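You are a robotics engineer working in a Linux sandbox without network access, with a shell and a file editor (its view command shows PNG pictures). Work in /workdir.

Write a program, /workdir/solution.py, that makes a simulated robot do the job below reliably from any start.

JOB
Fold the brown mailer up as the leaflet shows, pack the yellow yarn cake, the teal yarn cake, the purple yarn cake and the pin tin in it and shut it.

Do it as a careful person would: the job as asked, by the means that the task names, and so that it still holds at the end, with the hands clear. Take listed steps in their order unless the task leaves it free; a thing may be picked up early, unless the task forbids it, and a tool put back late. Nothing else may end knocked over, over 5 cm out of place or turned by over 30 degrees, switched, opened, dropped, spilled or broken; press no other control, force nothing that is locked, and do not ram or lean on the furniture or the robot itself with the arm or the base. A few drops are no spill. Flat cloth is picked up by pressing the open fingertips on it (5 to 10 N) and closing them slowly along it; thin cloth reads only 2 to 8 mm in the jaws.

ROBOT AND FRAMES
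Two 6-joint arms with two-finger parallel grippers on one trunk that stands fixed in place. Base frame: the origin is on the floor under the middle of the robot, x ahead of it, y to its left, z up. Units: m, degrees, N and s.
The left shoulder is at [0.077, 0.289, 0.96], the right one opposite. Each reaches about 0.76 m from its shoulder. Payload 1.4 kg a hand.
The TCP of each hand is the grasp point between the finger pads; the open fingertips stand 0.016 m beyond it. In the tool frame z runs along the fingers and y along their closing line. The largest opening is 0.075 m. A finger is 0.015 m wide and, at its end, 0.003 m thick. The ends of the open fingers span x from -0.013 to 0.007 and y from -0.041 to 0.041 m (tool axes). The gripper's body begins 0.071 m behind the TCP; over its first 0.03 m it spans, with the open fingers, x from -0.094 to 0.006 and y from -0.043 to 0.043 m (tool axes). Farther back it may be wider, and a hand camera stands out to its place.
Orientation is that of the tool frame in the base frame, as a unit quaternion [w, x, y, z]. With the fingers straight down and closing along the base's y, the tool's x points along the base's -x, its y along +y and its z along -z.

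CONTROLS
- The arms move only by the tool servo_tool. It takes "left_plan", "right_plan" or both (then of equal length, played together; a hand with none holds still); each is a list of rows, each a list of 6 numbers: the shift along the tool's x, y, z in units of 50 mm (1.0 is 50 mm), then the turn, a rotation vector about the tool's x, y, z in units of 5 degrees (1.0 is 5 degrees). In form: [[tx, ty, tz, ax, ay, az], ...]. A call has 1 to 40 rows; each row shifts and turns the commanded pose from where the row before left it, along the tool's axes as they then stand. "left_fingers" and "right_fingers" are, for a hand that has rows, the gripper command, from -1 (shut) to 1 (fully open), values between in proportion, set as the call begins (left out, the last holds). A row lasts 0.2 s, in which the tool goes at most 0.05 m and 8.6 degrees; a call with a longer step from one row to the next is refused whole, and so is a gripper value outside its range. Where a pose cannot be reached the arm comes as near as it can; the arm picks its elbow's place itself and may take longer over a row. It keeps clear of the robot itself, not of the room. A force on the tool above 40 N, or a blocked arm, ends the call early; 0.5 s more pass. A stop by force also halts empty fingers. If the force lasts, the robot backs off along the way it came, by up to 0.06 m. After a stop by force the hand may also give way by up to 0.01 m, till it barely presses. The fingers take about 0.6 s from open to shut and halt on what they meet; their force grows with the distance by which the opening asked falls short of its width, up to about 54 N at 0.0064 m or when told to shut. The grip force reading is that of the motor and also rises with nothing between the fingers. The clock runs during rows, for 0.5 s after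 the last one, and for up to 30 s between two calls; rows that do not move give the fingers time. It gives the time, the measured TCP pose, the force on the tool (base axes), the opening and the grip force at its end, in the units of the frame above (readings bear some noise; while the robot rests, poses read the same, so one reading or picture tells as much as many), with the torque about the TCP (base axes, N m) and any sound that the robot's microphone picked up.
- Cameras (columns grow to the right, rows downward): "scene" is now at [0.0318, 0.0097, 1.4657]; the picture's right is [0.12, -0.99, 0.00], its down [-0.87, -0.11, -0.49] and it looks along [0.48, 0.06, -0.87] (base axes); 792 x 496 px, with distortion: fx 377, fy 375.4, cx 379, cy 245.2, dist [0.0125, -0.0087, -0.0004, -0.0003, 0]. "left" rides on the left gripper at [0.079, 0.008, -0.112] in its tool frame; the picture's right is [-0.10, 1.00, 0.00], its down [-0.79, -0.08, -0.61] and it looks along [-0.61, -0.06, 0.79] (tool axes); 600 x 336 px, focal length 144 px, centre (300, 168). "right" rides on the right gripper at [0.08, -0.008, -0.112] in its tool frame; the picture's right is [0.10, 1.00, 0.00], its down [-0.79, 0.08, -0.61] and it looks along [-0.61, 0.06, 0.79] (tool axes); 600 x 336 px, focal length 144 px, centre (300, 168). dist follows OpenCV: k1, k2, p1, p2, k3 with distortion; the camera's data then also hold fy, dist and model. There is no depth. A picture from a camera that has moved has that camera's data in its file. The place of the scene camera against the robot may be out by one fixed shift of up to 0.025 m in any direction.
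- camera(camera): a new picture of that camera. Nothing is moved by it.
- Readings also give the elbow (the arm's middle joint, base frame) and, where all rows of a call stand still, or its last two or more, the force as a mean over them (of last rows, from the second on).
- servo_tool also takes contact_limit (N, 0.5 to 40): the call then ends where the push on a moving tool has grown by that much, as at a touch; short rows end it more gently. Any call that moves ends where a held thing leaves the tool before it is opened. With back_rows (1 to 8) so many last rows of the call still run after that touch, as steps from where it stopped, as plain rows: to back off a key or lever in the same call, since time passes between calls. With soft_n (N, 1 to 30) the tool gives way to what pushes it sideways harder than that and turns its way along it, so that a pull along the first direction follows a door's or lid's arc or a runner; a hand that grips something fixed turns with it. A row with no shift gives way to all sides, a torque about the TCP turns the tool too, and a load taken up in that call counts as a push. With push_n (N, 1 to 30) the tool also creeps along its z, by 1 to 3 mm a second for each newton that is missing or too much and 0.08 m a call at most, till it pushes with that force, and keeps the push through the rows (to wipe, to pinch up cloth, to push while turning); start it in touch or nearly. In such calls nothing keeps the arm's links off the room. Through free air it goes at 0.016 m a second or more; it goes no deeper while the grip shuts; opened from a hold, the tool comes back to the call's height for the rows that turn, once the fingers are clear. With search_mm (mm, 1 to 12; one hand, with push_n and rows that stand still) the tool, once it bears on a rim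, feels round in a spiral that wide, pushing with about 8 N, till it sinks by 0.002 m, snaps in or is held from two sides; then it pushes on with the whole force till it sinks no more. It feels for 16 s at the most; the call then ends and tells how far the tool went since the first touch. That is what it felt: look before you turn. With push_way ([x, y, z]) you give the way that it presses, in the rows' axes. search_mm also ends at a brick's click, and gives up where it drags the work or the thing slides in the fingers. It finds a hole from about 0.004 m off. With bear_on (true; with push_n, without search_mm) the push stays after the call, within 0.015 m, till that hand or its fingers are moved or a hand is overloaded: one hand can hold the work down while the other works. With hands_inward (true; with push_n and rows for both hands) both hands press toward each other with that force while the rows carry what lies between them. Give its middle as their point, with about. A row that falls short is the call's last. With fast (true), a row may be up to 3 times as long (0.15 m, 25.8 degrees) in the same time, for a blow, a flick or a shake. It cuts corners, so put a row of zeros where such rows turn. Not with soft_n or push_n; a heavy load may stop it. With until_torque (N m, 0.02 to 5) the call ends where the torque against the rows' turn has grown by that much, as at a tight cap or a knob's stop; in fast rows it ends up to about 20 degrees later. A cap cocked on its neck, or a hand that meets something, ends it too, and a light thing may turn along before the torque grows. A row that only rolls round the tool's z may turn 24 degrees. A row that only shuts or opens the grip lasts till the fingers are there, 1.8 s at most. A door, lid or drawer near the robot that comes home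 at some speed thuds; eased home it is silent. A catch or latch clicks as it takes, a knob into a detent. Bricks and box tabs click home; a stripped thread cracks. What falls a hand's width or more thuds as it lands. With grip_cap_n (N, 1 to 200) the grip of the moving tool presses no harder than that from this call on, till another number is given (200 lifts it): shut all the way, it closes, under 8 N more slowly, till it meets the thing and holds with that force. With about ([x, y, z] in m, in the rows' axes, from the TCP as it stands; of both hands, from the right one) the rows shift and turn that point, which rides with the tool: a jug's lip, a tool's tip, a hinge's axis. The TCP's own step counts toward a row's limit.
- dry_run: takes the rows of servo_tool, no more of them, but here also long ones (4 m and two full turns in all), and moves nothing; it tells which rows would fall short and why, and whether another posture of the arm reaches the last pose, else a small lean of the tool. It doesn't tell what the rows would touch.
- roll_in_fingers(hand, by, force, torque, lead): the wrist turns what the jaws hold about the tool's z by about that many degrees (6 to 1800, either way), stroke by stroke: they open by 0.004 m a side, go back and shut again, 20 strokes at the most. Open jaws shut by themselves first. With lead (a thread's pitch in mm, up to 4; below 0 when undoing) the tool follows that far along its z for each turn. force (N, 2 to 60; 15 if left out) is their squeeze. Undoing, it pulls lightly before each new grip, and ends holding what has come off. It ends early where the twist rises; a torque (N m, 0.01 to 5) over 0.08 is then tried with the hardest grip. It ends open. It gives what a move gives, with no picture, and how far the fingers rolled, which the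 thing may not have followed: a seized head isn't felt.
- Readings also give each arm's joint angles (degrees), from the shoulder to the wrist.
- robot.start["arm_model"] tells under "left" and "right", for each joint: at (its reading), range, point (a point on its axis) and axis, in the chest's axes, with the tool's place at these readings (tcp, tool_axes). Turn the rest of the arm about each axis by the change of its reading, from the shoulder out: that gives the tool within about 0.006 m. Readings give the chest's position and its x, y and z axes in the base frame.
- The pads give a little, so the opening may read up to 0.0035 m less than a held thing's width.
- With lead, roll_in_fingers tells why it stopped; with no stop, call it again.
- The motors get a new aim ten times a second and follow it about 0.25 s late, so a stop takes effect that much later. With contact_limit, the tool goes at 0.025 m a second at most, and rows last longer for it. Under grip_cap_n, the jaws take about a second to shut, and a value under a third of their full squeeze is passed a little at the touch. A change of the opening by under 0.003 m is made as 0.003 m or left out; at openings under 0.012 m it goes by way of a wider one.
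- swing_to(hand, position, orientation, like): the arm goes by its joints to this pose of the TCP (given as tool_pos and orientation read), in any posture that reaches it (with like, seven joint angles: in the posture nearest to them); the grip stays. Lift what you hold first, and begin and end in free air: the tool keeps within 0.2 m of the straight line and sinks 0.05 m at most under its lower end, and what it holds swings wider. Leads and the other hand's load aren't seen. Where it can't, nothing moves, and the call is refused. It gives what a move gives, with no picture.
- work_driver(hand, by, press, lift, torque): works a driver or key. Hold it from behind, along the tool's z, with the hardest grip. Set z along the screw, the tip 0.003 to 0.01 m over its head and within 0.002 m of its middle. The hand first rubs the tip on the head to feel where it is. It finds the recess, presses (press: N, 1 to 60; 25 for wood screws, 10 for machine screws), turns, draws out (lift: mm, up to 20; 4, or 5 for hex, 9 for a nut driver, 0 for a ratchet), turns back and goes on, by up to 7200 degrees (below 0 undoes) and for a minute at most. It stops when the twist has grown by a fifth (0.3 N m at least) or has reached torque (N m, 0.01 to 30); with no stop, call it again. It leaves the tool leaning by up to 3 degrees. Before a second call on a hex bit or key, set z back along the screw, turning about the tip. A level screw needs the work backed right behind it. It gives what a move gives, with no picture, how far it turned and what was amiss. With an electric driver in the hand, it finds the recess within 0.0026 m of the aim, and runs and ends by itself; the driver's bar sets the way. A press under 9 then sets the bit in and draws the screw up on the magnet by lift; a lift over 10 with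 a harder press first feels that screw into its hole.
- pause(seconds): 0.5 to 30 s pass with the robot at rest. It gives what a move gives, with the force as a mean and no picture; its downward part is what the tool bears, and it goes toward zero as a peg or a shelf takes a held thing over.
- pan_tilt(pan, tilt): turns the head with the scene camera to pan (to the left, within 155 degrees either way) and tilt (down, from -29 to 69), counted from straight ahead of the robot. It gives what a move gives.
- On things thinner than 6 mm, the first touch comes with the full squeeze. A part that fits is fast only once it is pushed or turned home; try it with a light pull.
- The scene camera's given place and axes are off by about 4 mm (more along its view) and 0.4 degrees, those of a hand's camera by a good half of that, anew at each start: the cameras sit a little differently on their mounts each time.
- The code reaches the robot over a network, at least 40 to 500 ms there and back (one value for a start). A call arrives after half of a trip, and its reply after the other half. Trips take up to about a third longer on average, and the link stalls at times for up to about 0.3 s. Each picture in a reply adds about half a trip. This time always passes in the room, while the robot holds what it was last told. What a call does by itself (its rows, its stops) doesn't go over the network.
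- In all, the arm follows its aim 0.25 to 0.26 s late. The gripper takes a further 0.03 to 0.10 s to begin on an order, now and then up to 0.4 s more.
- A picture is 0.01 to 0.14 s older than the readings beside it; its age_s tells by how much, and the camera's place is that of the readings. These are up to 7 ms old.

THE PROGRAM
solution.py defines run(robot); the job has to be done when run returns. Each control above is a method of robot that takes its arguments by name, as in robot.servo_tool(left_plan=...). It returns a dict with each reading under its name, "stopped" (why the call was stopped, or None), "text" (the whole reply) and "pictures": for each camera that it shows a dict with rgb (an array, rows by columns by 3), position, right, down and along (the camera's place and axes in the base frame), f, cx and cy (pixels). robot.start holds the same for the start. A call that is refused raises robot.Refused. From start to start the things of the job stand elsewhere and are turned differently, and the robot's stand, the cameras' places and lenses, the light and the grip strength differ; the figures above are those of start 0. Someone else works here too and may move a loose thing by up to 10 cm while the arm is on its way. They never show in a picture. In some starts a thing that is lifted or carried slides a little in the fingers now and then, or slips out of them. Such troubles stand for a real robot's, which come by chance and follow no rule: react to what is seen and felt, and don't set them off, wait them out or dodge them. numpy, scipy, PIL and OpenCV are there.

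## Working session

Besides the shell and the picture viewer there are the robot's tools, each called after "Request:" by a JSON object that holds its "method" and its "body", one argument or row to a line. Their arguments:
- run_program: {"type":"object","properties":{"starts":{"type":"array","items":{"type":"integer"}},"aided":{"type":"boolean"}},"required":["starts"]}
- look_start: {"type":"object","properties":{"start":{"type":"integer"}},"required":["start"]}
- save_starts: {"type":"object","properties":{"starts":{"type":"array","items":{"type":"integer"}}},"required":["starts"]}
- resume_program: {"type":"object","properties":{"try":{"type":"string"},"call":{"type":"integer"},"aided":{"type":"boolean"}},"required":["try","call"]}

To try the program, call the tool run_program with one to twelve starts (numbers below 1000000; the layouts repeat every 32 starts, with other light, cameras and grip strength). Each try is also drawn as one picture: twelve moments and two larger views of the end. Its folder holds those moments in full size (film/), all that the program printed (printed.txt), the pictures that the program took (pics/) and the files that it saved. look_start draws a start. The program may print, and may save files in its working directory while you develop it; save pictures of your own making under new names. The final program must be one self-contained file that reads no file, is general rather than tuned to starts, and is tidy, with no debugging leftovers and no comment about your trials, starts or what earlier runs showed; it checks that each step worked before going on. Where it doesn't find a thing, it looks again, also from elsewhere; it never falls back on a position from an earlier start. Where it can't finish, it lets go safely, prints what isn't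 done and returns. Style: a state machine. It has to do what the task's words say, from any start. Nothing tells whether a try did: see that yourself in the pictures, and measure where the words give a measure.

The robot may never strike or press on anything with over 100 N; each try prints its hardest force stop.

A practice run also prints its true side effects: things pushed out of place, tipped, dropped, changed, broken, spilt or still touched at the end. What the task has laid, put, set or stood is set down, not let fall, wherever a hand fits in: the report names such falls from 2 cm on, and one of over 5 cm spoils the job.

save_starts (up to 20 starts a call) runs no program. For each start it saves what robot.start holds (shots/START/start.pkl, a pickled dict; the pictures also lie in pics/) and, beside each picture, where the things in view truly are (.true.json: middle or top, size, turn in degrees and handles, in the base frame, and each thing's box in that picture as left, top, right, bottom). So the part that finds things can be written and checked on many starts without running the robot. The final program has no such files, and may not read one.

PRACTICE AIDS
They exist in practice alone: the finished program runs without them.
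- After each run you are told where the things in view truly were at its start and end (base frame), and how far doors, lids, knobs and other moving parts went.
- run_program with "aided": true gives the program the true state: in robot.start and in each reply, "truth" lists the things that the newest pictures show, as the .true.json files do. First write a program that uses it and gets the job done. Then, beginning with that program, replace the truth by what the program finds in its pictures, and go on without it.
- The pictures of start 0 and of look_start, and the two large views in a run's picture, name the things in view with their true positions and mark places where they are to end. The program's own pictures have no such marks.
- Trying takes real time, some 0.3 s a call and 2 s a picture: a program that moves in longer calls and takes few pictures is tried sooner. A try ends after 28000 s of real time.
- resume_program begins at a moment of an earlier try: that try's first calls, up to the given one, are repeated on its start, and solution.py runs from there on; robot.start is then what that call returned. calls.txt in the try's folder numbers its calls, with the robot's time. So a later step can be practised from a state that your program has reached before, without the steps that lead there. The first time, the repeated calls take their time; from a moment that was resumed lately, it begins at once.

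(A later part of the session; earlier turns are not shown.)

```bash
cd /workdir; wc -l src/*.py; cat src/c_motion.py
```

```text
  177 src/a_base.py
  261 src/b_vision.py
  140 src/b_worlds.py
  210 src/c_motion.py
  103 src/d_hands.py
  140 src/d_looks.py
  387 src/e_table.py
  346 src/f_fold.py
   32 src/g_pack.py
  154 src/h_lid.py
   73 src/i_run.py
 2023 total


# ---------------------------------------------------------------- moving the arms

FRICTION = vec(0.42, 0.22, 0.3, 0.72, 0.7, 0.77)       # how far each joint rests behind its command when idle
GEAR_LOSS = 0.15                                       # and how much farther for each degree of strain
WEIGHT = vec(0, 36, 26, 4.3, 4.3, 0)                   # what each joint carries (N)
SAG = vec(0, 0.014, 0.055, 0.05, 0.14, 0)              # the share of it that the motors do not make up for
MOST_STRAIN, MOST_LAG = 15.0, 102.0                    # an arm that lags much more counts as blocked
BACKLASH = vec(0.2, 0.06, 0.02, 0.07, 0.1, 0.06)       # how far each link rests behind its motor
STIFFNESS = vec(80, 80, 80, 10, 10, 10) * 1000 * RAD   # N mm for a degree


def matrix_of(quaternion):
    return Rotation.from_quat(np.roll(quaternion, -1)).as_matrix()


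def wrench(push=()):
    return np.r_[push, np.zeros(6)][:6]


def plan(hand, commands):
    """The servo's rows that lead from each set of joint angles to the next."""
    poses = [chain(hand, joints)[:2] for joints in commands]
    return [np.r_[a[1].T @ (b[0] - a[0]) / 50, rotvec(a[1].T @ b[1]) / 5].tolist() for a, b in zip(poses, poses[1:])]


def friction(hand, joints, strain):
    """For each joint, the dead band about its command and the sag under the arm's weight (degrees)."""
    _, frame, places, ways = chain(hand, joints)
    levers = jacobian(places[5] + 50 * frame[:, 2], places, ways)[2] / RAD
    levers[1] = 0.6 * levers[1] + 0.4 * jacobian((places[2] + places[3]) / 2, places, ways)[2, 1] / RAD
    carried = WEIGHT * levers / STIFFNESS
    return FRICTION + GEAR_LOSS * np.abs(carried + strain), SAG * carried


class Rig:
    """The robot, driven in true coordinates: it makes up for the arms' errors and their joints' friction."""

    def __init__(self, robot):
        self.robot = robot
        self.belief = Belief()
        self.reading = robot.start
        self.clicks = 0
        self.site = None
        self.head = None
        self.seen = None
        self.shape = {}
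        self.locked = set()
        self.carried = None
        self.command = {hand: self.read_joints(hand) for hand in HANDS}
        self.exact = dict.fromkeys(HANDS, False)
        self.way = {hand: np.zeros(6) for hand in HANDS}
        self.strain = {hand: np.zeros(6) for hand in HANDS}
        self.goal = {hand: None for hand in HANDS}
        self.push = {hand: np.zeros(6) for hand in HANDS}

    def read_tool(self, hand):
        return np.array(self.reading[hand + "_tool_pos"]) * 1000, matrix_of(self.reading[hand + "_orientation"])

    def read_joints(self, hand):
        """The joint readings, sharpened with the finer reading of the tool's place."""
        joints = np.delete(np.array(self.reading[hand + "_joint angles"], float), 2)
        at, _, places, ways = chain(hand, joints)
        slope = jacobian(at, places, ways)[:3]
        return joints + slope.T @ np.linalg.solve(slope @ slope.T + 8 * np.eye(3), self.read_tool(hand)[0] - at)

    def joints(self, hand):
        return self.read_joints(hand) - BACKLASH * self.way[hand]

    def tip(self, hand):
        """The true pose of the point midway between the fingers' ends."""
        place, axes = chain(hand, self.joints(hand), self.belief[hand])[:2]
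        return place + axes @ TIP, axes

    def width(self, hand):
        return self.reading[hand + "_width"] * 1000

    def solve(self, hand, pose, seed=None):
        return solve_arm(hand, pose, seed, self.belief[hand])

    def view(self, name):
        view = View(name, self.robot.camera(camera=name)["pictures"][name])
        if name in HANDS:
            view.read_tool, view.joints = self.read_tool(name), self.joints(name)
        return view

    def permits(self, hand, first, last):
        """Whether the robot's own check lets the hand go to the first pose and on to the last."""
        first, last = (self.solve(hand, pose)[0] for pose in (first, last))
        rows = plan(hand, [*np.linspace(self.command[hand], first, 5), (first + last) / 2, last])
        return "fall short" not in self.robot.dry_run(**{hand + "_plan": rows})["text"]

    def fill(self, commands):
        """The commands with further rows put in wherever a step would be too long."""
        rows = {hand: [self.command[hand]] for hand in commands}
        for targets in zip(*commands.values()):
            steps = [(chain(hand, rows[hand][-1]), chain(hand, target)) for hand, target in zip(commands, targets)]
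            parts = int(np.ceil(max(max(np.linalg.norm(b[0] - a[0]) / 42, np.linalg.norm(rotvec(a[1].T @ b[1])) / 7.6, 1)
                                    for a, b in steps)))
            for hand, target in zip(commands, targets):
                rows[hand] += list(np.linspace(rows[hand][-1], target, parts + 1)[1:])
        return rows

    def send(self, commands, openings=None, **options):
        """Play rows of commanded joint angles, as many for each hand.

        A stop sets both arms' commands back to where the arms are.  Unless a thing is being carried, the
        stop that reports a thing leaving the fingers is only card giving way, and the rows go on.
        """
        options.update({hand + "_fingers": float(np.clip(width / 37.5 - 1, -1, 1))
                        for hand, width in (openings or {}).items()})
        for _ in range(12):
            rows = self.fill(commands)
            plans = {hand + "_plan": plan(hand, rows[hand][:41]) for hand in rows}
            self.reading = self.robot.servo_tool(**plans, **options)
            self.clicks += self.reading["text"].count("click")
            stop, played = self.reading["stopped"], min(map(len, plans.values()))
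            holding = {hand: self.command[hand] for hand in HANDS if stop and hand not in rows and self.push[hand].any()}
            self.command.update({hand: rows[hand][played] for hand in rows})
            for hand in HANDS if stop else rows if "out of reach" in self.reading["text"] else ():
                self.command[hand], self.exact[hand] = self.read_joints(hand), False
            if stop and (self.carried or "left the tool" not in stop):
                raise Failure(stop)
            if stop:
                played = int(re.search(r"row (\d+)|$", stop)[1] or played) - 1
            commands = {hand: rows[hand][played + 1:] for hand in rows}
            count = len(next(iter(commands.values())))
            if not count:
                return
            commands.update({hand: [command] * count for hand, command in holding.items()})
        raise Failure("the arms were stopped again and again")

    def swing(self, hand, pose):
        """Go by the joints to a pose in free air, after which the arm's command is known exactly."""
        joints = solve_arm(hand, pose)[0]
        self.reading = self.robot.swing_to(hand=hand, position=((pose[0] - pose[1] @ TIP) / 1000).tolist(),
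                                           orientation=np.roll(Rotation.from_matrix(pose[1]).as_quat(), 1).tolist())
        self.command[hand], self.exact[hand] = joints, True
        self.way[hand] = np.clip((joints - self.read_joints(hand)) / FRICTION, -1, 1)
        self.goal[hand], self.push[hand], self.strain[hand] = None, np.zeros(6), np.zeros(6)

    def lead(self, hand, aims, steady):
        """Commands under which the joints, for all their friction, follow the aims and push as asked.

        To keep a hard push steady they go on from the last goal, past which that push bends the joints.
        """
        now, way, before, rows = self.joints(hand), self.way[hand], self.strain[hand], []
        if steady:
            now = self.solve(hand, self.goal[hand], now)[0]
        for *pose, push in aims:
            joints, miss = self.solve(hand, pose, now)
            if miss > 7:
                raise Failure(f"the {hand} hand cannot reach {np.round(pose[0])}")
            _, _, places, ways = chain(hand, joints)
            slope = jacobian(pose[0], places, ways)
            strain = slope.T @ (push / vec(RAD, RAD, RAD, 1, 1, 1)) / STIFFNESS
            strain /= max(1, np.abs(strain).max() / MOST_STRAIN)
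            way = np.clip(way + (joints - now + strain - before) / 0.2, -1, 1)
            band, sag = friction(hand, joints, strain)
            ahead = (BACKLASH + band) * way + sag + strain
            rows.append(joints + ahead / max(1, np.linalg.norm(slope[:3] @ ahead) / MOST_LAG))
            now, before = joints, strain
        self.way[hand], self.strain[hand] = way, before
        return rows

    def move(self, paths, openings=None, step=12.0, hold=2, least=1, steady=False, **options):
        """Take the fingertips through aims (as many for each hand), at most step mm to a row.

        An aim is a place, tool axes and, if the hand is to push there, a force or a wrench.
        """
        aims = {}
        for hand, path in paths.items():
            aims[hand] = [(*(self.goal[hand] or self.tip(hand)), self.push[hand])]
            aims[hand] += [(*aim[:2], wrench(*aim[2:])) for aim in (path if isinstance(path, list) else [path])]
        rows = {hand: [] for hand in aims}
        for pairs in zip(*(zip(path, path[1:]) for path in aims.values())):
            parts = int(np.ceil(max(max(np.linalg.norm(b[0] - a[0]) / step, least,
                                        np.linalg.norm(rotvec(a[1].T @ b[1])) / min(7, step / 2.5)) for a, b in pairs)))
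            for hand, (a, b) in zip(aims, pairs):
                rows[hand] += [(*blend(a, b, k), a[2] + (b[2] - a[2]) * k) for k in np.arange(1, parts + 1) / parts]
        commands = {hand: self.lead(hand, rows[hand], steady) for hand in aims}
        for hand in aims:
            commands[hand] += commands[hand][-1:] * hold
            self.goal[hand], self.push[hand] = rows[hand][-1][:2], rows[hand][-1][2]
        self.send(commands, openings, **options)

    def miss(self, hand):
        """From the fingertips to their goal."""
        return self.goal[hand][0] - self.tip(hand)[0]

    def settle(self, hands, tolerance=1.0, tries=4):
        """Nudge the joints until the fingertips are on their goals."""
        for _ in range(tries):
            commands = {}
            for hand in hands:
                place, axes = self.tip(hand)
                miss = np.r_[self.goal[hand][0] - place, rotvec(self.goal[hand][1] @ axes.T)]
                if np.linalg.norm(miss[:3]) < tolerance:
                    continue
                slope = jacobian(place, *chain(hand, self.joints(hand))[2:]) * vec(1, 1, 1, .3, .3, .3)[:, None]
                miss[3:] *= 0.3
                step = np.linalg.solve(slope.T @ slope + 0.02 * np.eye(6), slope.T @ miss)
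                way = np.clip(self.way[hand] + step / 0.1, -1, 1)
                band = friction(hand, self.joints(hand), self.strain[hand])[0]
                command = self.command[hand] + step + (band + BACKLASH) * (way - self.way[hand]) * 0.9
                commands[hand], self.way[hand] = [command] * 2, way
            if not commands:
                return
            self.send(commands)
```

```bash
cd /workdir; cat src/d_hands.py src/d_looks.py
```

```text
# ---------------------------------------------------------------- ways of using the hands

def stance(hand, lean=0, toward=0, heading=0):
    """Tool axes in the box frame.

    The hand leans towards the robot (toward = 0) or its own side (90).  The fingers close from left
    to right (heading = 0) or from front to back (90, their broad side turned to the other hand).
    """
    mirror = np.diag([1.0, -SIDE[hand], 1.0])
    return mirror @ rz(toward) @ ry(-lean) @ rz(heading - toward) @ mirror @ DOWN


def sided(hand, x, y, z):
    """A point or direction, its y counted towards the hand's own side."""
    return vec(x, SIDE[hand] * y, z)


def above(pose, height):
    return pose[0] + UP * height, pose[1]


def touching(point, normal, axes, opening=0, finger=None):
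    """The pose in which a fingertip just touches a surface at this point.

    Of open fingers it is the one that lies in the direction given as finger.
    """
    x, y, _ = axes.T @ normal
    if finger is None:
        return point + normal * (6.5 * abs(x) + 3 * abs(y)), axes
    closing = axes[:, 1] * np.sign(axes[:, 1] @ finger)
    return point + normal * (6.5 * abs(x) + 1.5 * abs(y)) - closing * (opening / 2 + 1.5), axes


def placed(rig, aims):
    """Aims in the box frame, turned into the base frame."""
    origin, frame = rig.belief.box()
    return [(origin + frame @ place, frame @ axes, (wrench(*push).reshape(2, 3) @ frame.T).ravel())
            for place, axes, *push in (aims if isinstance(aims, list) else [aims])]


def work(rig, hand, aims, opening=None, **options):
    """Move one hand through aims given in the box frame."""
    rig.move({hand: placed(rig, aims)}, None if opening is None else {hand: opening}, **options)


def follow(rig, hand, aims):
    """As work, but aim by aim, pushing the harder the farther the fingers fall behind."""
    extra = np.zeros(3)
    for place, axes, push in placed(rig, aims):
        rig.move({hand: (place, axes, push + wrench(extra))}, step=6, least=2, hold=0)
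        extra = np.clip(extra + 0.1 * rig.miss(hand), -3, 3)


def reaches(rig, hand, poses):
    """Whether the hand gets to all these poses without stretching or folding its arm to the utmost."""
    return all(miss < 1 and 42 < joints[2] < 165 for joints, miss in (rig.solve(hand, pose) for pose in poses))


def parking(hand):
    return sided(hand, 270, 400, 950), DOWN


def park(rig, *hands):
    """Take the hands aside, out of the head camera's way."""
    rig.move({hand: parking(hand) for hand in hands}, step=40, hold=0)
    for hand in hands:
        if not rig.exact[hand]:
            rig.swing(hand, parking(hand))


def lift_off(rig, hand, distance=70):
    """Take the push off and draw the fingers back the way they point, unless that leads to the robot's body."""
    place, axes = rig.goal[hand]
    away = 1.2 * UP if axes[0, 2] > 0.8 else unit(UP - axes[:, 2])
    rig.move({hand: [(place, axes), (place + UP * 8, axes), (place + away * distance, axes)]}, step=15, least=2, hold=0)


def let_go(rig, hand, opening=30):
    """Take the push off, open the fingers, draw them back and park the hand."""
    rig.move({hand: rig.tip(hand)}, least=3, hold=1)
    rig.move({hand: rig.goal[hand]}, {hand: opening}, hold=3, grip_cap_n=200)
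    lift_off(rig, hand)
    park(rig, hand)


def hold_down(rig, hand, x, y, axes):
    """Pin the card to the table with the shut fingertips."""
    pose = touching(sided(hand, x, y, CARD), UP, axes)
    work(rig, hand, above(pose, 25), 0, step=30)
    work(rig, hand, above(pose, 1), step=8, hold=1)
    work(rig, hand, (*pose, -18 * UP), least=4)


def pinch(rig, hand, approach, grip, opening, force, thickness=CARD):
    """Lower the open fingers astride a wall and shut them on it."""
    work(rig, hand, approach, opening, step=30)
    work(rig, hand, grip, step=10)
    rig.settle([hand], 1.2, 3)
    work(rig, hand, grip, 0, hold=7, grip_cap_n=force)
    if not thickness / 2 < rig.width(hand) < thickness + 5:
        raise Failure(f"the {hand} hand did not get hold of the card")


# ---------------------------------------------------------------- looking

GAZES = [((20, 110, 110), rz(-30)), ((70, 40, 60), ry(-25) @ rz(-70)), ((-20, 30, 55), rx(-30) @ rz(-90)),
         ((30, 140, 55), rx(-30)), ((60, 20, 55), rx(-25) @ ry(-20) @ rz(20)), ((-20, 60, 60), ry(15) @ rz(-20))]
HEAD_POSES = ((0, 62), (0, 50), (-22, 62), (22, 62))


def glances(rig):
    """Pictures of the head camera from one pose of the head after another; the first is its usual one."""
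    for pan, tilt in HEAD_POSES:
        if rig.head != (pan, tilt):
            rig.reading, rig.head = rig.robot.pan_tilt(pan=pan, tilt=tilt), (pan, tilt)
        yield rig.view("scene")


def overviews(rig):
    """Pictures of the hands' cameras from above their own halves of the table."""
    for x, hand in itertools.product((330, 430), HANDS):
        rig.move({hand: (sided(hand, x, 270, 900), stance(hand, 15))}, step=30, hold=3)
        view = rig.view(hand)
        park(rig, hand)
        yield view


def look(rig, *guesses, spread=10):
    """Find the mailer anew, since it may have been moved.

    Each guess holds angles that creases may now have; where the outline leaves it open, the first one stands.
    """
    guesses = guesses or ({},)
    for count, view in enumerate(glances(rig)):
        trials = []
        for guess in guesses:
            trials.append(rig.belief.copy())
            trials[-1].reset(WHERE["box"], rig.belief["box"], (3, 3, 1))
            trials[-1].expect({**dict.fromkeys(CREASES, 0), **rig.shape}, 3 if rig.shape else 0.01)
            trials[-1].expect(dict.fromkeys(rig.locked, 90), 0.1)
            trials[-1].expect(guess, spread)
        *place, yaw = rig.belief["box"]
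        reach, turned = (300, 88) if count else (140, 32)
        match = match_mailer(view, trials[0], place, (reach, reach), yaw + np.arange(-turned, turned + 1, 4))
        if np.any(np.abs(match - rig.belief["box"]) > (9, 9, 5)):
            for trial in trials[:]:
                trials.append(trial.copy())
                trials[-1].reset(WHERE["box"], match, (8, 8, 3))
        shares = [trial.update(view, gauge=False) + 0.01 * (i == 0) for i, trial in enumerate(trials)]
        if max(shares) > 0.4:
            best = int(np.argmax(shares))
            rig.belief, rig.seen, angles = trials[best], view, trials[best].angles()
            rig.shape.update({name: angles[name] for name in guesses[best % len(guesses)]})
            return angles
    raise Failure("the mailer is not to be seen")


def look_closely(rig, view, *guesses):
    """Measure the guessed creases in the picture of a hand's camera; tells whether it showed the mailer."""
    trials = [rig.belief.copy() for _ in guesses]
    for trial, guess in zip(trials, guesses):
        trial.reset(WHERE["box"], trial["box"], (3, 3, 1))
        trial.expect(guess, 8)
    shares = [trial.update(view, gauge=False) + 0.01 * (i == 0) for i, trial in enumerate(trials)]
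    if max(shares) > 0.4:
        rig.shape.update({name: trials[np.argmax(shares)].angles()[name] for name in guesses[0]})
    return max(shares) > 0.4


def look_from_side(rig, *guesses):
    """As look, and then along the lid's creases with a hand's camera, since the head sees too little of them."""
    look(rig, *guesses)
    for hand in HANDS[::-1]:
        pose = placed(rig, (sided(hand, 80, 290, 70), stance(hand, 25, 40, 40)))[0][:2]
        if rig.site.headroom(pose) < 0 or not reaches(rig, hand, [pose]):
            continue
        rig.move({hand: pose}, step=30, hold=3)
        view = rig.view(hand)
        park(rig, hand)
        if look_closely(rig, view, *guesses):
            return rig.shape
    raise Failure("the mailer is not to be seen from its side")


def survey(rig):
    """Find the flat blank wherever it lies, the table's edges and the leaflet."""
    park(rig, *HANDS)
    for view in glances(rig):
        belief = rig.belief.copy()
        belief.reset(WHERE["box"], HANDY, (100, 100, 30))
        belief.reset(WHERE["box"], match_mailer(view, belief, (420, -50), (240, 320), range(-180, 180, 4)), (20, 20, 4))
        if belief.update(view) > 0.4 and (leaflet := find_leaflet(view, belief)):
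            rig.belief, rig.site = belief, Site(belief["table"][0], find_table(view, belief), leaflet)
            return
    raise Failure("the blank and the leaflet are not to be seen")


def gaze_poses(rig, hand):
    """Poses over the flat blank that bend the arm in many ways, within its reach and clear of the leaflet."""
    origin, frame = rig.belief.box()
    anchor, mirror = origin + frame @ vec(50, 0, 0) - vec(50, 0, 0), np.diag([1.0, SIDE[hand], 1.0])
    anchor[0] = np.clip(anchor[0], 330, 400)
    for _ in range(20):
        poses = [(anchor + mirror @ place, mirror @ axes @ mirror @ DOWN) for place, axes in GAZES]
        if min(rig.site.off_leaflet(place + HULL @ axes.T).min() for place, axes in poses) < 25:
            anchor[0] -= 12
        elif reaches(rig, hand, poses):
            return poses
        else:
            anchor += sided(hand, -3, 15, 0)
    raise Failure(f"the {hand} hand has no room to look at the blank")


def calibrate(rig):
    """Look at the flat blank with all three cameras, which shows the arms' and the cameras' errors."""
    look(rig)
    belief = rig.belief.copy()
    belief.reset(WHERE["box"], belief["box"], (25, 25, 3))
    belief.update(rig.seen)
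    for hand in HANDS:
        fitted = 0
        for pose in gaze_poses(rig, hand):
            rig.move({hand: pose}, {hand: 0}, step=30, hold=3)
            trial = belief.copy()
            if trial.update(rig.view(hand)) > 0.45:
                belief, fitted = trial, fitted + 1
        park(rig, hand)
        if fitted < 4:
            raise Failure(f"the {hand} hand's camera did not make out the blank")
    before, rig.belief = rig.belief, belief
    try:
        place = belief["box"]
        look(rig)
        if np.any(np.abs(rig.belief["box"] - place) > (4, 4, 1.5)):
            raise Failure("the blank was moved while the arms were gauged")
    except Failure:
        rig.belief = before
        raise
    leaflet = find_leaflet(rig.seen, rig.belief)
    if leaflet is not None:
        rig.site = Site(rig.belief["table"][0], find_table(rig.seen, rig.belief), leaflet)
```

```bash
cd /workdir; cat src/e_table.py
```

```text
# ---------------------------------------------------------------- the table and what stands on it

# Areas in the box frame (x from, x to, y from, y to) for each stage of the mailer: its own, and with what
# the hands need low down.
FLAT, RAISED, LOCKED, PACKED = STAGES = range(4)
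TRAY_AREA = [(-107, 107, -144, 144), (-54, 54, -212, 212)]
BLANK_AREA = TRAY_AREA + [(107, 205, -131, 131), (107, 258, -85, 85)]
AREAS = BLANK_AREA, TRAY_AREA, [(-56, 56, -102, 180)], [(-56, 56, -102, 102)]
ROOMS = (BLANK_AREA + [(-10, 35, -228, 228), (107, 230, -283, 0), (-125, -107, -64, 37)],
         TRAY_AREA + [(-68, 91, -315, 315), (-191, -107, -117, 0), (54, 190, -195, 195)],
         [(-68, 75, -260, 315), (-195, -54, -120, -70)],
         AREAS[PACKED])
TOLERANCES = (7, 9, 3), (10, 18, 5), (6, 15, 4), (9, 15, 4)
HANDY = vec(390, -20, 0)    # the mailer's place (x, y, yaw) at which both hands reach all of it best
PIVOT = vec(45, 0, 0)       # the point of the blank about which it turns in the least room
WRIST = vec(157, 305, 231)  # where the left wrist gets, in the box frame, when that hand folds the lid's wing
TRUNK = vec(155, 880)       # the robot's own body reaches so far forward and so high
HULL = vec(*[(x, y, z) for x in (-94, 7) for y in (-47, 47) for z in (-71, -111)],
           *[(102, y, z) for y in (-22, 22) for z in (-125, -153)],
           *[(x, y, -190) for x in (-86, -2) for y in (-42, 42)])  # corners of the hand, from the fingertips


def seen_from(places, points):
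    """Points of the table in the box frame, for each of these places of the mailer."""
    places, points = np.reshape(places, (-1, 1, 3)), np.asarray(points)
    local = (points[..., 0] - places[..., 0] + 1j * (points[..., 1] - places[..., 1])) * np.exp(-1j * RAD * places[..., 2])
    return local.real, local.imag


def apart(points, places, areas):
    """How far each point is from the nearest of the areas, with the mailer at any of the places (below 0: inside)."""
    x, y = seen_from(places, points)
    beyond = np.array([(np.maximum(x0 - x, x - x1), np.maximum(y0 - y, y - y1)) for x0, x1, y0, y1 in areas])
    return (np.linalg.norm(np.maximum(beyond, 0), axis=1) + np.minimum(beyond.max(1), 0)).min((0, 1))


class Site:
    """The table's edges, the leaflet that leans back on its stand, and where the things to be packed stand."""

    def __init__(self, table, edges, leaflet):
        self.table = table
        self.front, self.right = edges
        self.corner, self.axes = leaflet[0], rz(leaflet[1])
        self.things = {}
        self.packed = []
        locked = HANDY + (13, 0, 0)
        shortfall = np.clip(100 - self.off_leaflet(locked + WRIST + UP * table), 0, 36)
        self.places = self.work_place(FLAT), self.work_place(RAISED), locked, locked - (1.22 * shortfall, 0, 0)

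    def inland(self, points):
        return np.minimum(points[..., 0] - self.front, points[..., 1] - self.right)

    def off_leaflet(self, points):
        depth, width, height = np.moveaxis((points - self.corner) @ self.axes, -1, 0)
        return np.maximum((0.7 * height - depth) / 1.22, -width)

    def stand(self):
        """Points along the two sides of the leaflet's stand that face the work."""
        steps = np.arange(0, 300, 20)[:, None]
        return self.corner + np.r_[steps * self.axes[:, 1], steps[:10] * self.axes[:, 0]]

    def others(self, name=None):
        return np.array([foot for other, foot in self.things.items() if other != name] + [vec(0, 0, 0)])

    def headroom(self, pose):
        """How far the hand keeps from the leaflet and the robot's body."""
        hull = pose[0] + HULL @ pose[1].T
        return min(self.off_leaflet(np.r_[hull, [pose[0]]]).min(), (hull[:, ::2] - TRUNK).max(1).min() - 20)

    def work_place(self, stage):
        """The handiest place for the mailer at which it, and the left hand behind it, keep off the leaflet."""
        xs, ys = (range(350, 436, 5), range(-130, -19, 5)) if stage == FLAT else (range(380, 401, 2), [HANDY[1]])
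        areas, borne = (BLANK_AREA, 103) if stage == FLAT else (TRAY_AREA + [(0, 80, 0, 300)], 66)

        def cost(place):
            lack = max(0, 12 - apart(self.stand(), place, areas).min()) + max(0, self.front + borne - place[0])
            return np.abs(place - HANDY) @ (1, 0.7, 0) + 20 * lack

        return min((vec(x, y, 0) for x in xs for y in ys), key=cost)

    def route(self, start, goal, areas):
        """One or two legs, each a row of places, that lead the mailer round the leaflet to its goal."""
        first, last = (vec(x, y, wrap(yaw)) + rz(yaw) @ PIVOT for x, y, yaw in (start, goal))
        trunk = vec(*[(TRUNK[0] + 15, y) for y in range(-450, 300, 30)])
        gap = min(11, apart(self.stand(), [start, goal], areas).min()) - 3

        def legs(*bends):
            ways = [np.linspace(a, b, 9) for a, b in zip((first, *bends), (*bends, last))]
            return [way - [rz(yaw) @ PIVOT for yaw in way[:, 2]] for way in ways]

        def cost(route):
            places = np.concatenate(route)
            return (np.linalg.norm(np.diff(places, axis=0) * (1, 1, 2), axis=1).sum() + 40 * len(route)
                    + 40 * max(0, gap - apart(self.stand(), places, areas).min())
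                    + 3 * max(0, -apart(trunk, places[2:], areas).min())
                    + 60 * np.sum(apart(self.others(), places, areas) < RADIUS + 8))

        return min([legs()] + [legs(vec(x, y, yaw)) for x in range(360, 481, 20) for y in range(-220, 61, 20)
                               for yaw in np.linspace(first[2], last[2], 5)], key=cost)


# ---------------------------------------------------------------- carrying things

LEAN = 25  # a thing is held with the hand leaning so far, as it has to lean over the tray's wall


def around(foot, name, axes, up=UP):
    """The pose in which the fingers' ends lie along the upper part of a round thing that stands at foot."""
    return foot + up * max(THINGS[name][0] - 9, 13) + axes[:, 2] * 8, axes


def in_tray(rig, foot):
    return "left rim" in rig.locked and apart([foot], rig.belief["box"], [(-45, 45, -80, 80)])[0] < 0


def tray_grip(rig, hand, name, slot):
    """The grip on a thing at this place of the tray: the hand keeps off the lid by tipping what is near it."""
    tip = ry(np.interp(slot[0], (-20, -3, 20), (0, -10, -18)))
    foot = vec(*slot, CARD + RADIUS * abs(tip[2, 0]))
    return placed(rig, around(foot, name, tip @ stance(hand, LEAN, 90, 90), tip[:, 2]))[0][:2]


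def best_grip(rig, hand, name, foot, lean=LEAN):
    """The grip on a thing at this place that keeps clear of its neighbours, the leaflet and the robot, or None."""
    def merit(toward):
        place, axes = grip = around(foot, name, stance(hand, lean, toward, toward))
        fingers = place + vec(*[(x, y, z) for x, z in ((0, 0), (-25, -22), (-45, -45)) for y in (-38, 38)]) @ axes.T
        offsets = fingers[:, None] - rig.site.others(name)
        neighbours = np.maximum(np.linalg.norm(offsets[..., :2], axis=-1) - RADIUS - 7, offsets[..., 2] - 30).min()
        return min(neighbours, rig.site.headroom(grip), rig.site.headroom(above(grip, 60)), 15) - 0.03 * abs(toward - 50)

    if in_tray(rig, foot):
        return tray_grip(rig, hand, name, np.ravel(seen_from(rig.belief["box"], [foot])))
    for toward in sorted(range(-60, 151, 15), key=merit, reverse=True):
        grip = around(foot, name, stance(hand, lean, toward, toward))
        if (merit(toward) > -2 and reaches(rig, hand, [grip, above(grip, 60)])
                and rig.permits(hand, above(grip, 60), (grip[0] - (8, 0, 6), grip[1]))):
            return grip
    return None


def nearer_hand(foot):
    return "left" if foot[1] > 0 else "right"


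def free_spot(rig, hand, name, room, lean):
    """The nearest place out of the way at which this hand can set a thing down and pack it from later, or None."""
    site, source = rig.site, rig.site.things[name]
    spots = vec(*[(x, y, site.table) for x in range(240, 641, 10) for y in range(-480, 501, 10)])
    spots = spots[(site.inland(spots) > 30) & (site.off_leaflet(spots) > 45) & (room(spots) > RADIUS + 14)
                  & (np.linalg.norm(spots[:, None] - site.others(name), axis=-1).min(1) > 70)
                  & (SIDE[hand] * spots[:, 1] > 0)]
    order = np.argsort(np.linalg.norm(spots - source, axis=1) + np.abs(spots[:, 0] - 400) / 3 - 3 * np.minimum(room(spots), 55))
    for spot in spots[order[:60]]:
        if all(best_grip(rig, hand, name, spot, angle) for angle in {lean, LEAN}):
            return spot
    return None


def locate(rig, *names):
    """Find these things anywhere on the table: with the head camera, and failing that with the hands' cameras."""
    missing = set(names)
    for view in itertools.chain(glances(rig), overviews(rig)) if missing else ():
        for name in sorted(missing):
            foot = find_thing(view, rig.belief, rig.site, name)
            if foot is not None:
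                rig.site.things[name] = foot
                missing.remove(name)
        if not missing:
            break
    if missing:
        raise Failure(f"the {min(missing)} is not to be seen")


def take(rig, hand, name, lean=LEAN):
    """Hover over a thing, see with the hand's camera that it is still there, and grip it."""
    site = rig.site
    expected = site.things.pop(name)
    for height in (70, 55, 85, 70):
        grip = best_grip(rig, hand, name, expected, lean)
        if grip is None:
            raise Failure(f"the {hand} hand cannot get at the {name}")
        rig.move({hand: above(grip, height)}, {hand: 54 if in_tray(rig, expected) else 70}, step=30, hold=3, grip_cap_n=200)
        foot = find_thing(rig.view(hand), rig.belief, site, name, expected, (130, 130))
        if foot is not None and np.linalg.norm(foot - expected) < 12:
            break
        expected = expected if foot is None else foot
    else:
        raise Failure(f"the {name} was not where the hand went for it")
    grip = grip[0] + foot - expected, grip[1]
    rig.move({hand: [above(grip, 40), grip]}, step=10)
    rig.settle([hand], 1.5, 2)
    if np.linalg.norm(rig.miss(hand)) > 7:
        raise Failure(f"the fingers did not get down round the {name}")
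    rig.move({hand: grip}, {hand: 0}, hold=8, grip_cap_n=6)
    if not holds(rig, hand):
        raise Failure(f"the fingers did not get hold of the {name}")
    site.things[name], rig.carried = foot, (hand, name, grip)
    return grip


def holds(rig, hand):
    return 22 < rig.width(hand) < 52


def haul(rig, path, **options):
    """Move the hand that carries a thing, and make sure that it still has it."""
    hand, name, _ = rig.carried
    rig.move({hand: path}, **options)
    if not holds(rig, hand):
        raise Failure(f"the {name} slipped from the fingers")


def low_way(rig, goal):
    """Poses that take the carried thing to just above the goal, no higher than the things on the way call for."""
    _, name, grip = rig.carried
    line = np.linspace(grip[0], goal[0], 30)[:, None, :2]
    height = 10 if np.linalg.norm(line - rig.site.others(name)[:, :2], axis=-1).min() > 62 else 40
    return [above(grip, height), above(goal, height)]


def set_down(rig, pose, spare=18):
    """Lower the carried thing until it stands, open the fingers by so much and raise them."""
    hand = rig.carried[0]
    haul(rig, [above(pose, 2), (*pose, -0.8 * UP)], step=8, least=2)
    rig.carried = None
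    rig.move({hand: pose}, {hand: rig.width(hand) + spare}, hold=3, grip_cap_n=200)
    rig.move({hand: above(pose, 60)}, step=15, hold=0)


def put_aside(rig, name, room):
    """Carry a thing out of the way; where its own side of the table has no room, pass it to the other hand."""
    site, hand = rig.site, nearer_hand(rig.site.things[name])
    for hand in (hand, OTHER[hand]):
        lean = next((lean for lean in (LEAN, 35, 45, 15, -15) if best_grip(rig, hand, name, site.things[name], lean)), None)
        if lean is not None:
            break
    else:
        raise Failure(f"neither hand can get at the {name}")
    spot = free_spot(rig, hand, name, room, lean)
    if spot is None:
        spot = passing_spot(rig, hand, name, lean)
    goal = best_grip(rig, hand, name, spot, lean)
    take(rig, hand, name, lean)
    haul(rig, low_way(rig, goal), step=20)
    set_down(rig, goal)
    site.things[name] = spot
    park(rig, hand)


def passing_spot(rig, hand, name, lean):
    """A place just over the table's middle, on the flat blank if need be, that both hands reach."""
    site = rig.site
    for x in (400, 340, 460):
        spot = sided(hand, x, -20, site.table)
        spot[2] += CARD * (apart([spot], rig.belief["box"], BLANK_AREA)[0] < RADIUS / 2)
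        if (not rig.shape and np.linalg.norm(site.others(name) - spot, axis=1).min() > 70
                and best_grip(rig, hand, name, spot, lean) and best_grip(rig, OTHER[hand], name, spot)):
            return spot
    raise Failure(f"there is no room to put the {name} aside")


# ---------------------------------------------------------------- sliding the mailer

DRAG, GIVE = 2.3, 5  # the force (N) that slides the pressed card, and how far the fingers move before it does
INNER_GRIPS = [(x, s * y) for x, y in ((0, 125), (80, 115), (0, 55), (160, 45), (235, 50)) for s in (1, -1)]
EDGE_GRIPS = [(x, s * y) for x, y in ((0, 180), (-80, 115), (165, 100)) for s in (1, -1)]


def crowding(rig, hand, poses):
    """By how much the hand, or the wrist behind it, comes nearer to the leaflet in these poses than is comfortable."""
    wrists = np.array([chain(hand, rig.solve(hand, pose)[0])[2][3:] for pose in poses[::2] + poses[-1:]])
    return max(0, 20 - min(map(rig.site.headroom, poses)), 90 - rig.site.off_leaflet(wrists).min())


def pressing(rig, hand, grip, places, stances):
    """The crowding and the poses with which the shut fingers ride on this point of the mailer through these places."""
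    points = [vec(x, y, rig.site.table + CARD) + rz(yaw) @ vec(*grip, 0) for x, y, yaw in places]
    ways = []
    for axes in stances if rig.site.inland(np.array(points)).min() > 10 else ():
        poses = [touching(point, UP, axes) for point in points]
        if min(map(rig.site.headroom, poses)) > 0 and reaches(rig, hand, [above(poses[0], 50), poses[-1], above(poses[-1], 50)]):
            ways.append((crowding(rig, hand, poses), poses))
            if not ways[-1][0]:
                break
    return min(ways, key=lambda way: way[0], default=None)


def sliding_paths(rig, places):
    """For each hand a path on the mailer: far apart on the blank, and in front of the back wall once that stands."""
    options, walled = {}, rig.shape.get("back", 0) > 10
    for hand in HANDS:
        if walled:
            grips, stances = [(-5, SIDE[hand] * y) for y in (128, 108, 88)], [rz(places[0][2]) @ stance(hand, 33, 90, 90)]
        else:
            grips = INNER_GRIPS + ([] if rig.shape else EDGE_GRIPS)
            stances = stance(hand, 15, 90), stance(hand, 25, 45), stance(hand, 35, 45)
        options[hand] = [way for grip in grips if (way := pressing(rig, hand, grip, places, stances))]

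    def merit(pair):
        left, right = (np.array([pose[0] for pose in path]) for _, path in pair)
        awkward = sum(np.abs(path[:, 0] - 400).max() for path in (left, right)) + np.abs(left + right)[:, 1].max()
        return min(np.linalg.norm(left[0] - right[0]), 260) - awkward / 4 - 20 * max(0, 140 - (left - right)[:, 1].min())

    pairs = [pair for pair in itertools.product(options["left"], options["right"]) if walled or merit(pair) >= 0]
    if not pairs:
        return None
    (_, left), (_, right) = max(pairs, key=lambda pair: merit(pair) - 3 * sum(way[0] for way in pair))
    return {"left": left, "right": right}


def slide(rig, leg):
    """Press both hands on the mailer and take it along this leg, as far as they can follow it in one stroke."""
    for count in (9, 7, 5, 3):
        places = leg[:count:2]
        if (count == 3 or abs(places[-1][2] - places[0][2]) < 50) and (paths := sliding_paths(rig, places)):
            break
    else:
        raise Failure("the hands cannot get at the mailer to slide it")
    press, level = -8 * UP, vec(1, 1, 0)
    rig.move({hand: above(paths[hand][0], 50) for hand in HANDS}, dict.fromkeys(HANDS, 0), step=30, grip_cap_n=200)
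    rig.move({hand: [above(paths[hand][0], 1), (*paths[hand][0], press)] for hand in HANDS}, step=10, least=3, hold=1)
    landed, pull = {hand: rig.miss(hand) * level for hand in HANDS}, dict.fromkeys(HANDS, 0)
    for i in range(1, len(places)):
        aims = {}
        for hand in HANDS:
            way = paths[hand][i][0] - paths[hand][i - 1][0]
            way /= max(np.linalg.norm(way), 2)
            aims[hand] = paths[hand][i][0] + GIVE * way, paths[hand][i][1], press + DRAG * way + pull[hand]
        rig.move(aims, step=10, least=3, hold=1)
        pull = {hand: np.clip(pull[hand] + (rig.miss(hand) * level - landed[hand]) / 20, -2, 2) for hand in HANDS}
    rig.move({hand: [rig.tip(hand), above(rig.tip(hand), 70)] for hand in HANDS}, step=20, least=2, hold=0)
    park(rig, *HANDS)
    rig.belief.reset(WHERE["box"], places[-1], 1)


def front_grip(hand, angle):
    """The pose in which the fingers pinch the raised front wall."""
    return on_panel({"front": angle}, "front", -84, SIDE[hand] * 38), ry(angle - 90) @ stance(hand, 35, 90, 90)


def tow(rig, leg):
    """Pinch the raised front wall and lead the mailer along this leg."""
    for hand in HANDS[::1 if leg[0][1] > HANDY[1] else -1]:
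        place, axes = front_grip(hand, 87)
        path = [(vec(x, y, rig.site.table) + rz(yaw) @ place, rz(yaw) @ axes) for x, y, yaw in leg]
        if reaches(rig, hand, [above(path[0], 55), *path[::4]]):
            break
    else:
        raise Failure("the hands cannot get at the mailer to move it")
    grip = front_grip(hand, rig.belief.angles()["front"])
    pinch(rig, hand, above(grip, 55), grip, 28, 20)
    rig.move({hand: path}, step=10)
    rig.settle([hand], 1.5, 3)
    let_go(rig, hand)
    rig.belief.reset(WHERE["box"], leg[-1], 1)


def arrange(rig, stage):
    """Get the mailer to its work place, with the things out of its way and out of the hands' way."""
    site, areas, goal = rig.site, AREAS[stage], rig.site.places[stage]
    tolerance = TOLERANCES[max(stage, bool(rig.shape))]
    for _ in range(16):
        look(rig)
        for name in site.things:
            foot = find_thing(rig.seen, rig.belief, site, name, site.things[name], (130, 130))
            site.things[name] = site.things[name] if foot is None else foot
        locate(rig, *set(THINGS) - set(site.things) - set(site.packed))
        place = rig.belief["box"] * (1, 1, 0) + (0, 0, wrap(rig.belief["box"][2]))
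        legs = site.route(place, goal, areas) if np.any(np.abs(place - goal) > tolerance) else []
        if len(legs) > 1 and np.all(np.abs(legs[0][-1] - place) < (12, 12, 4)):
            del legs[0]

        def room(points):
            return np.min([apart(points, np.concatenate([[place], *legs]), areas),
                           *(apart(points, site.places[later], ROOMS[later]) for later in STAGES[stage:])], axis=0)

        blocking = [name for name, foot in site.things.items() if room([foot])[0] < RADIUS + 5 and not in_tray(rig, foot)]
        if blocking:
            put_aside(rig, min(blocking, key=lambda name: room([site.things[name]])[0]), room)
        elif legs:
            (tow if rig.shape.get("front", 0) > 62 else slide)(rig, legs[0])
        else:
            return
    raise Failure("the mailer does not get to its work place")
```

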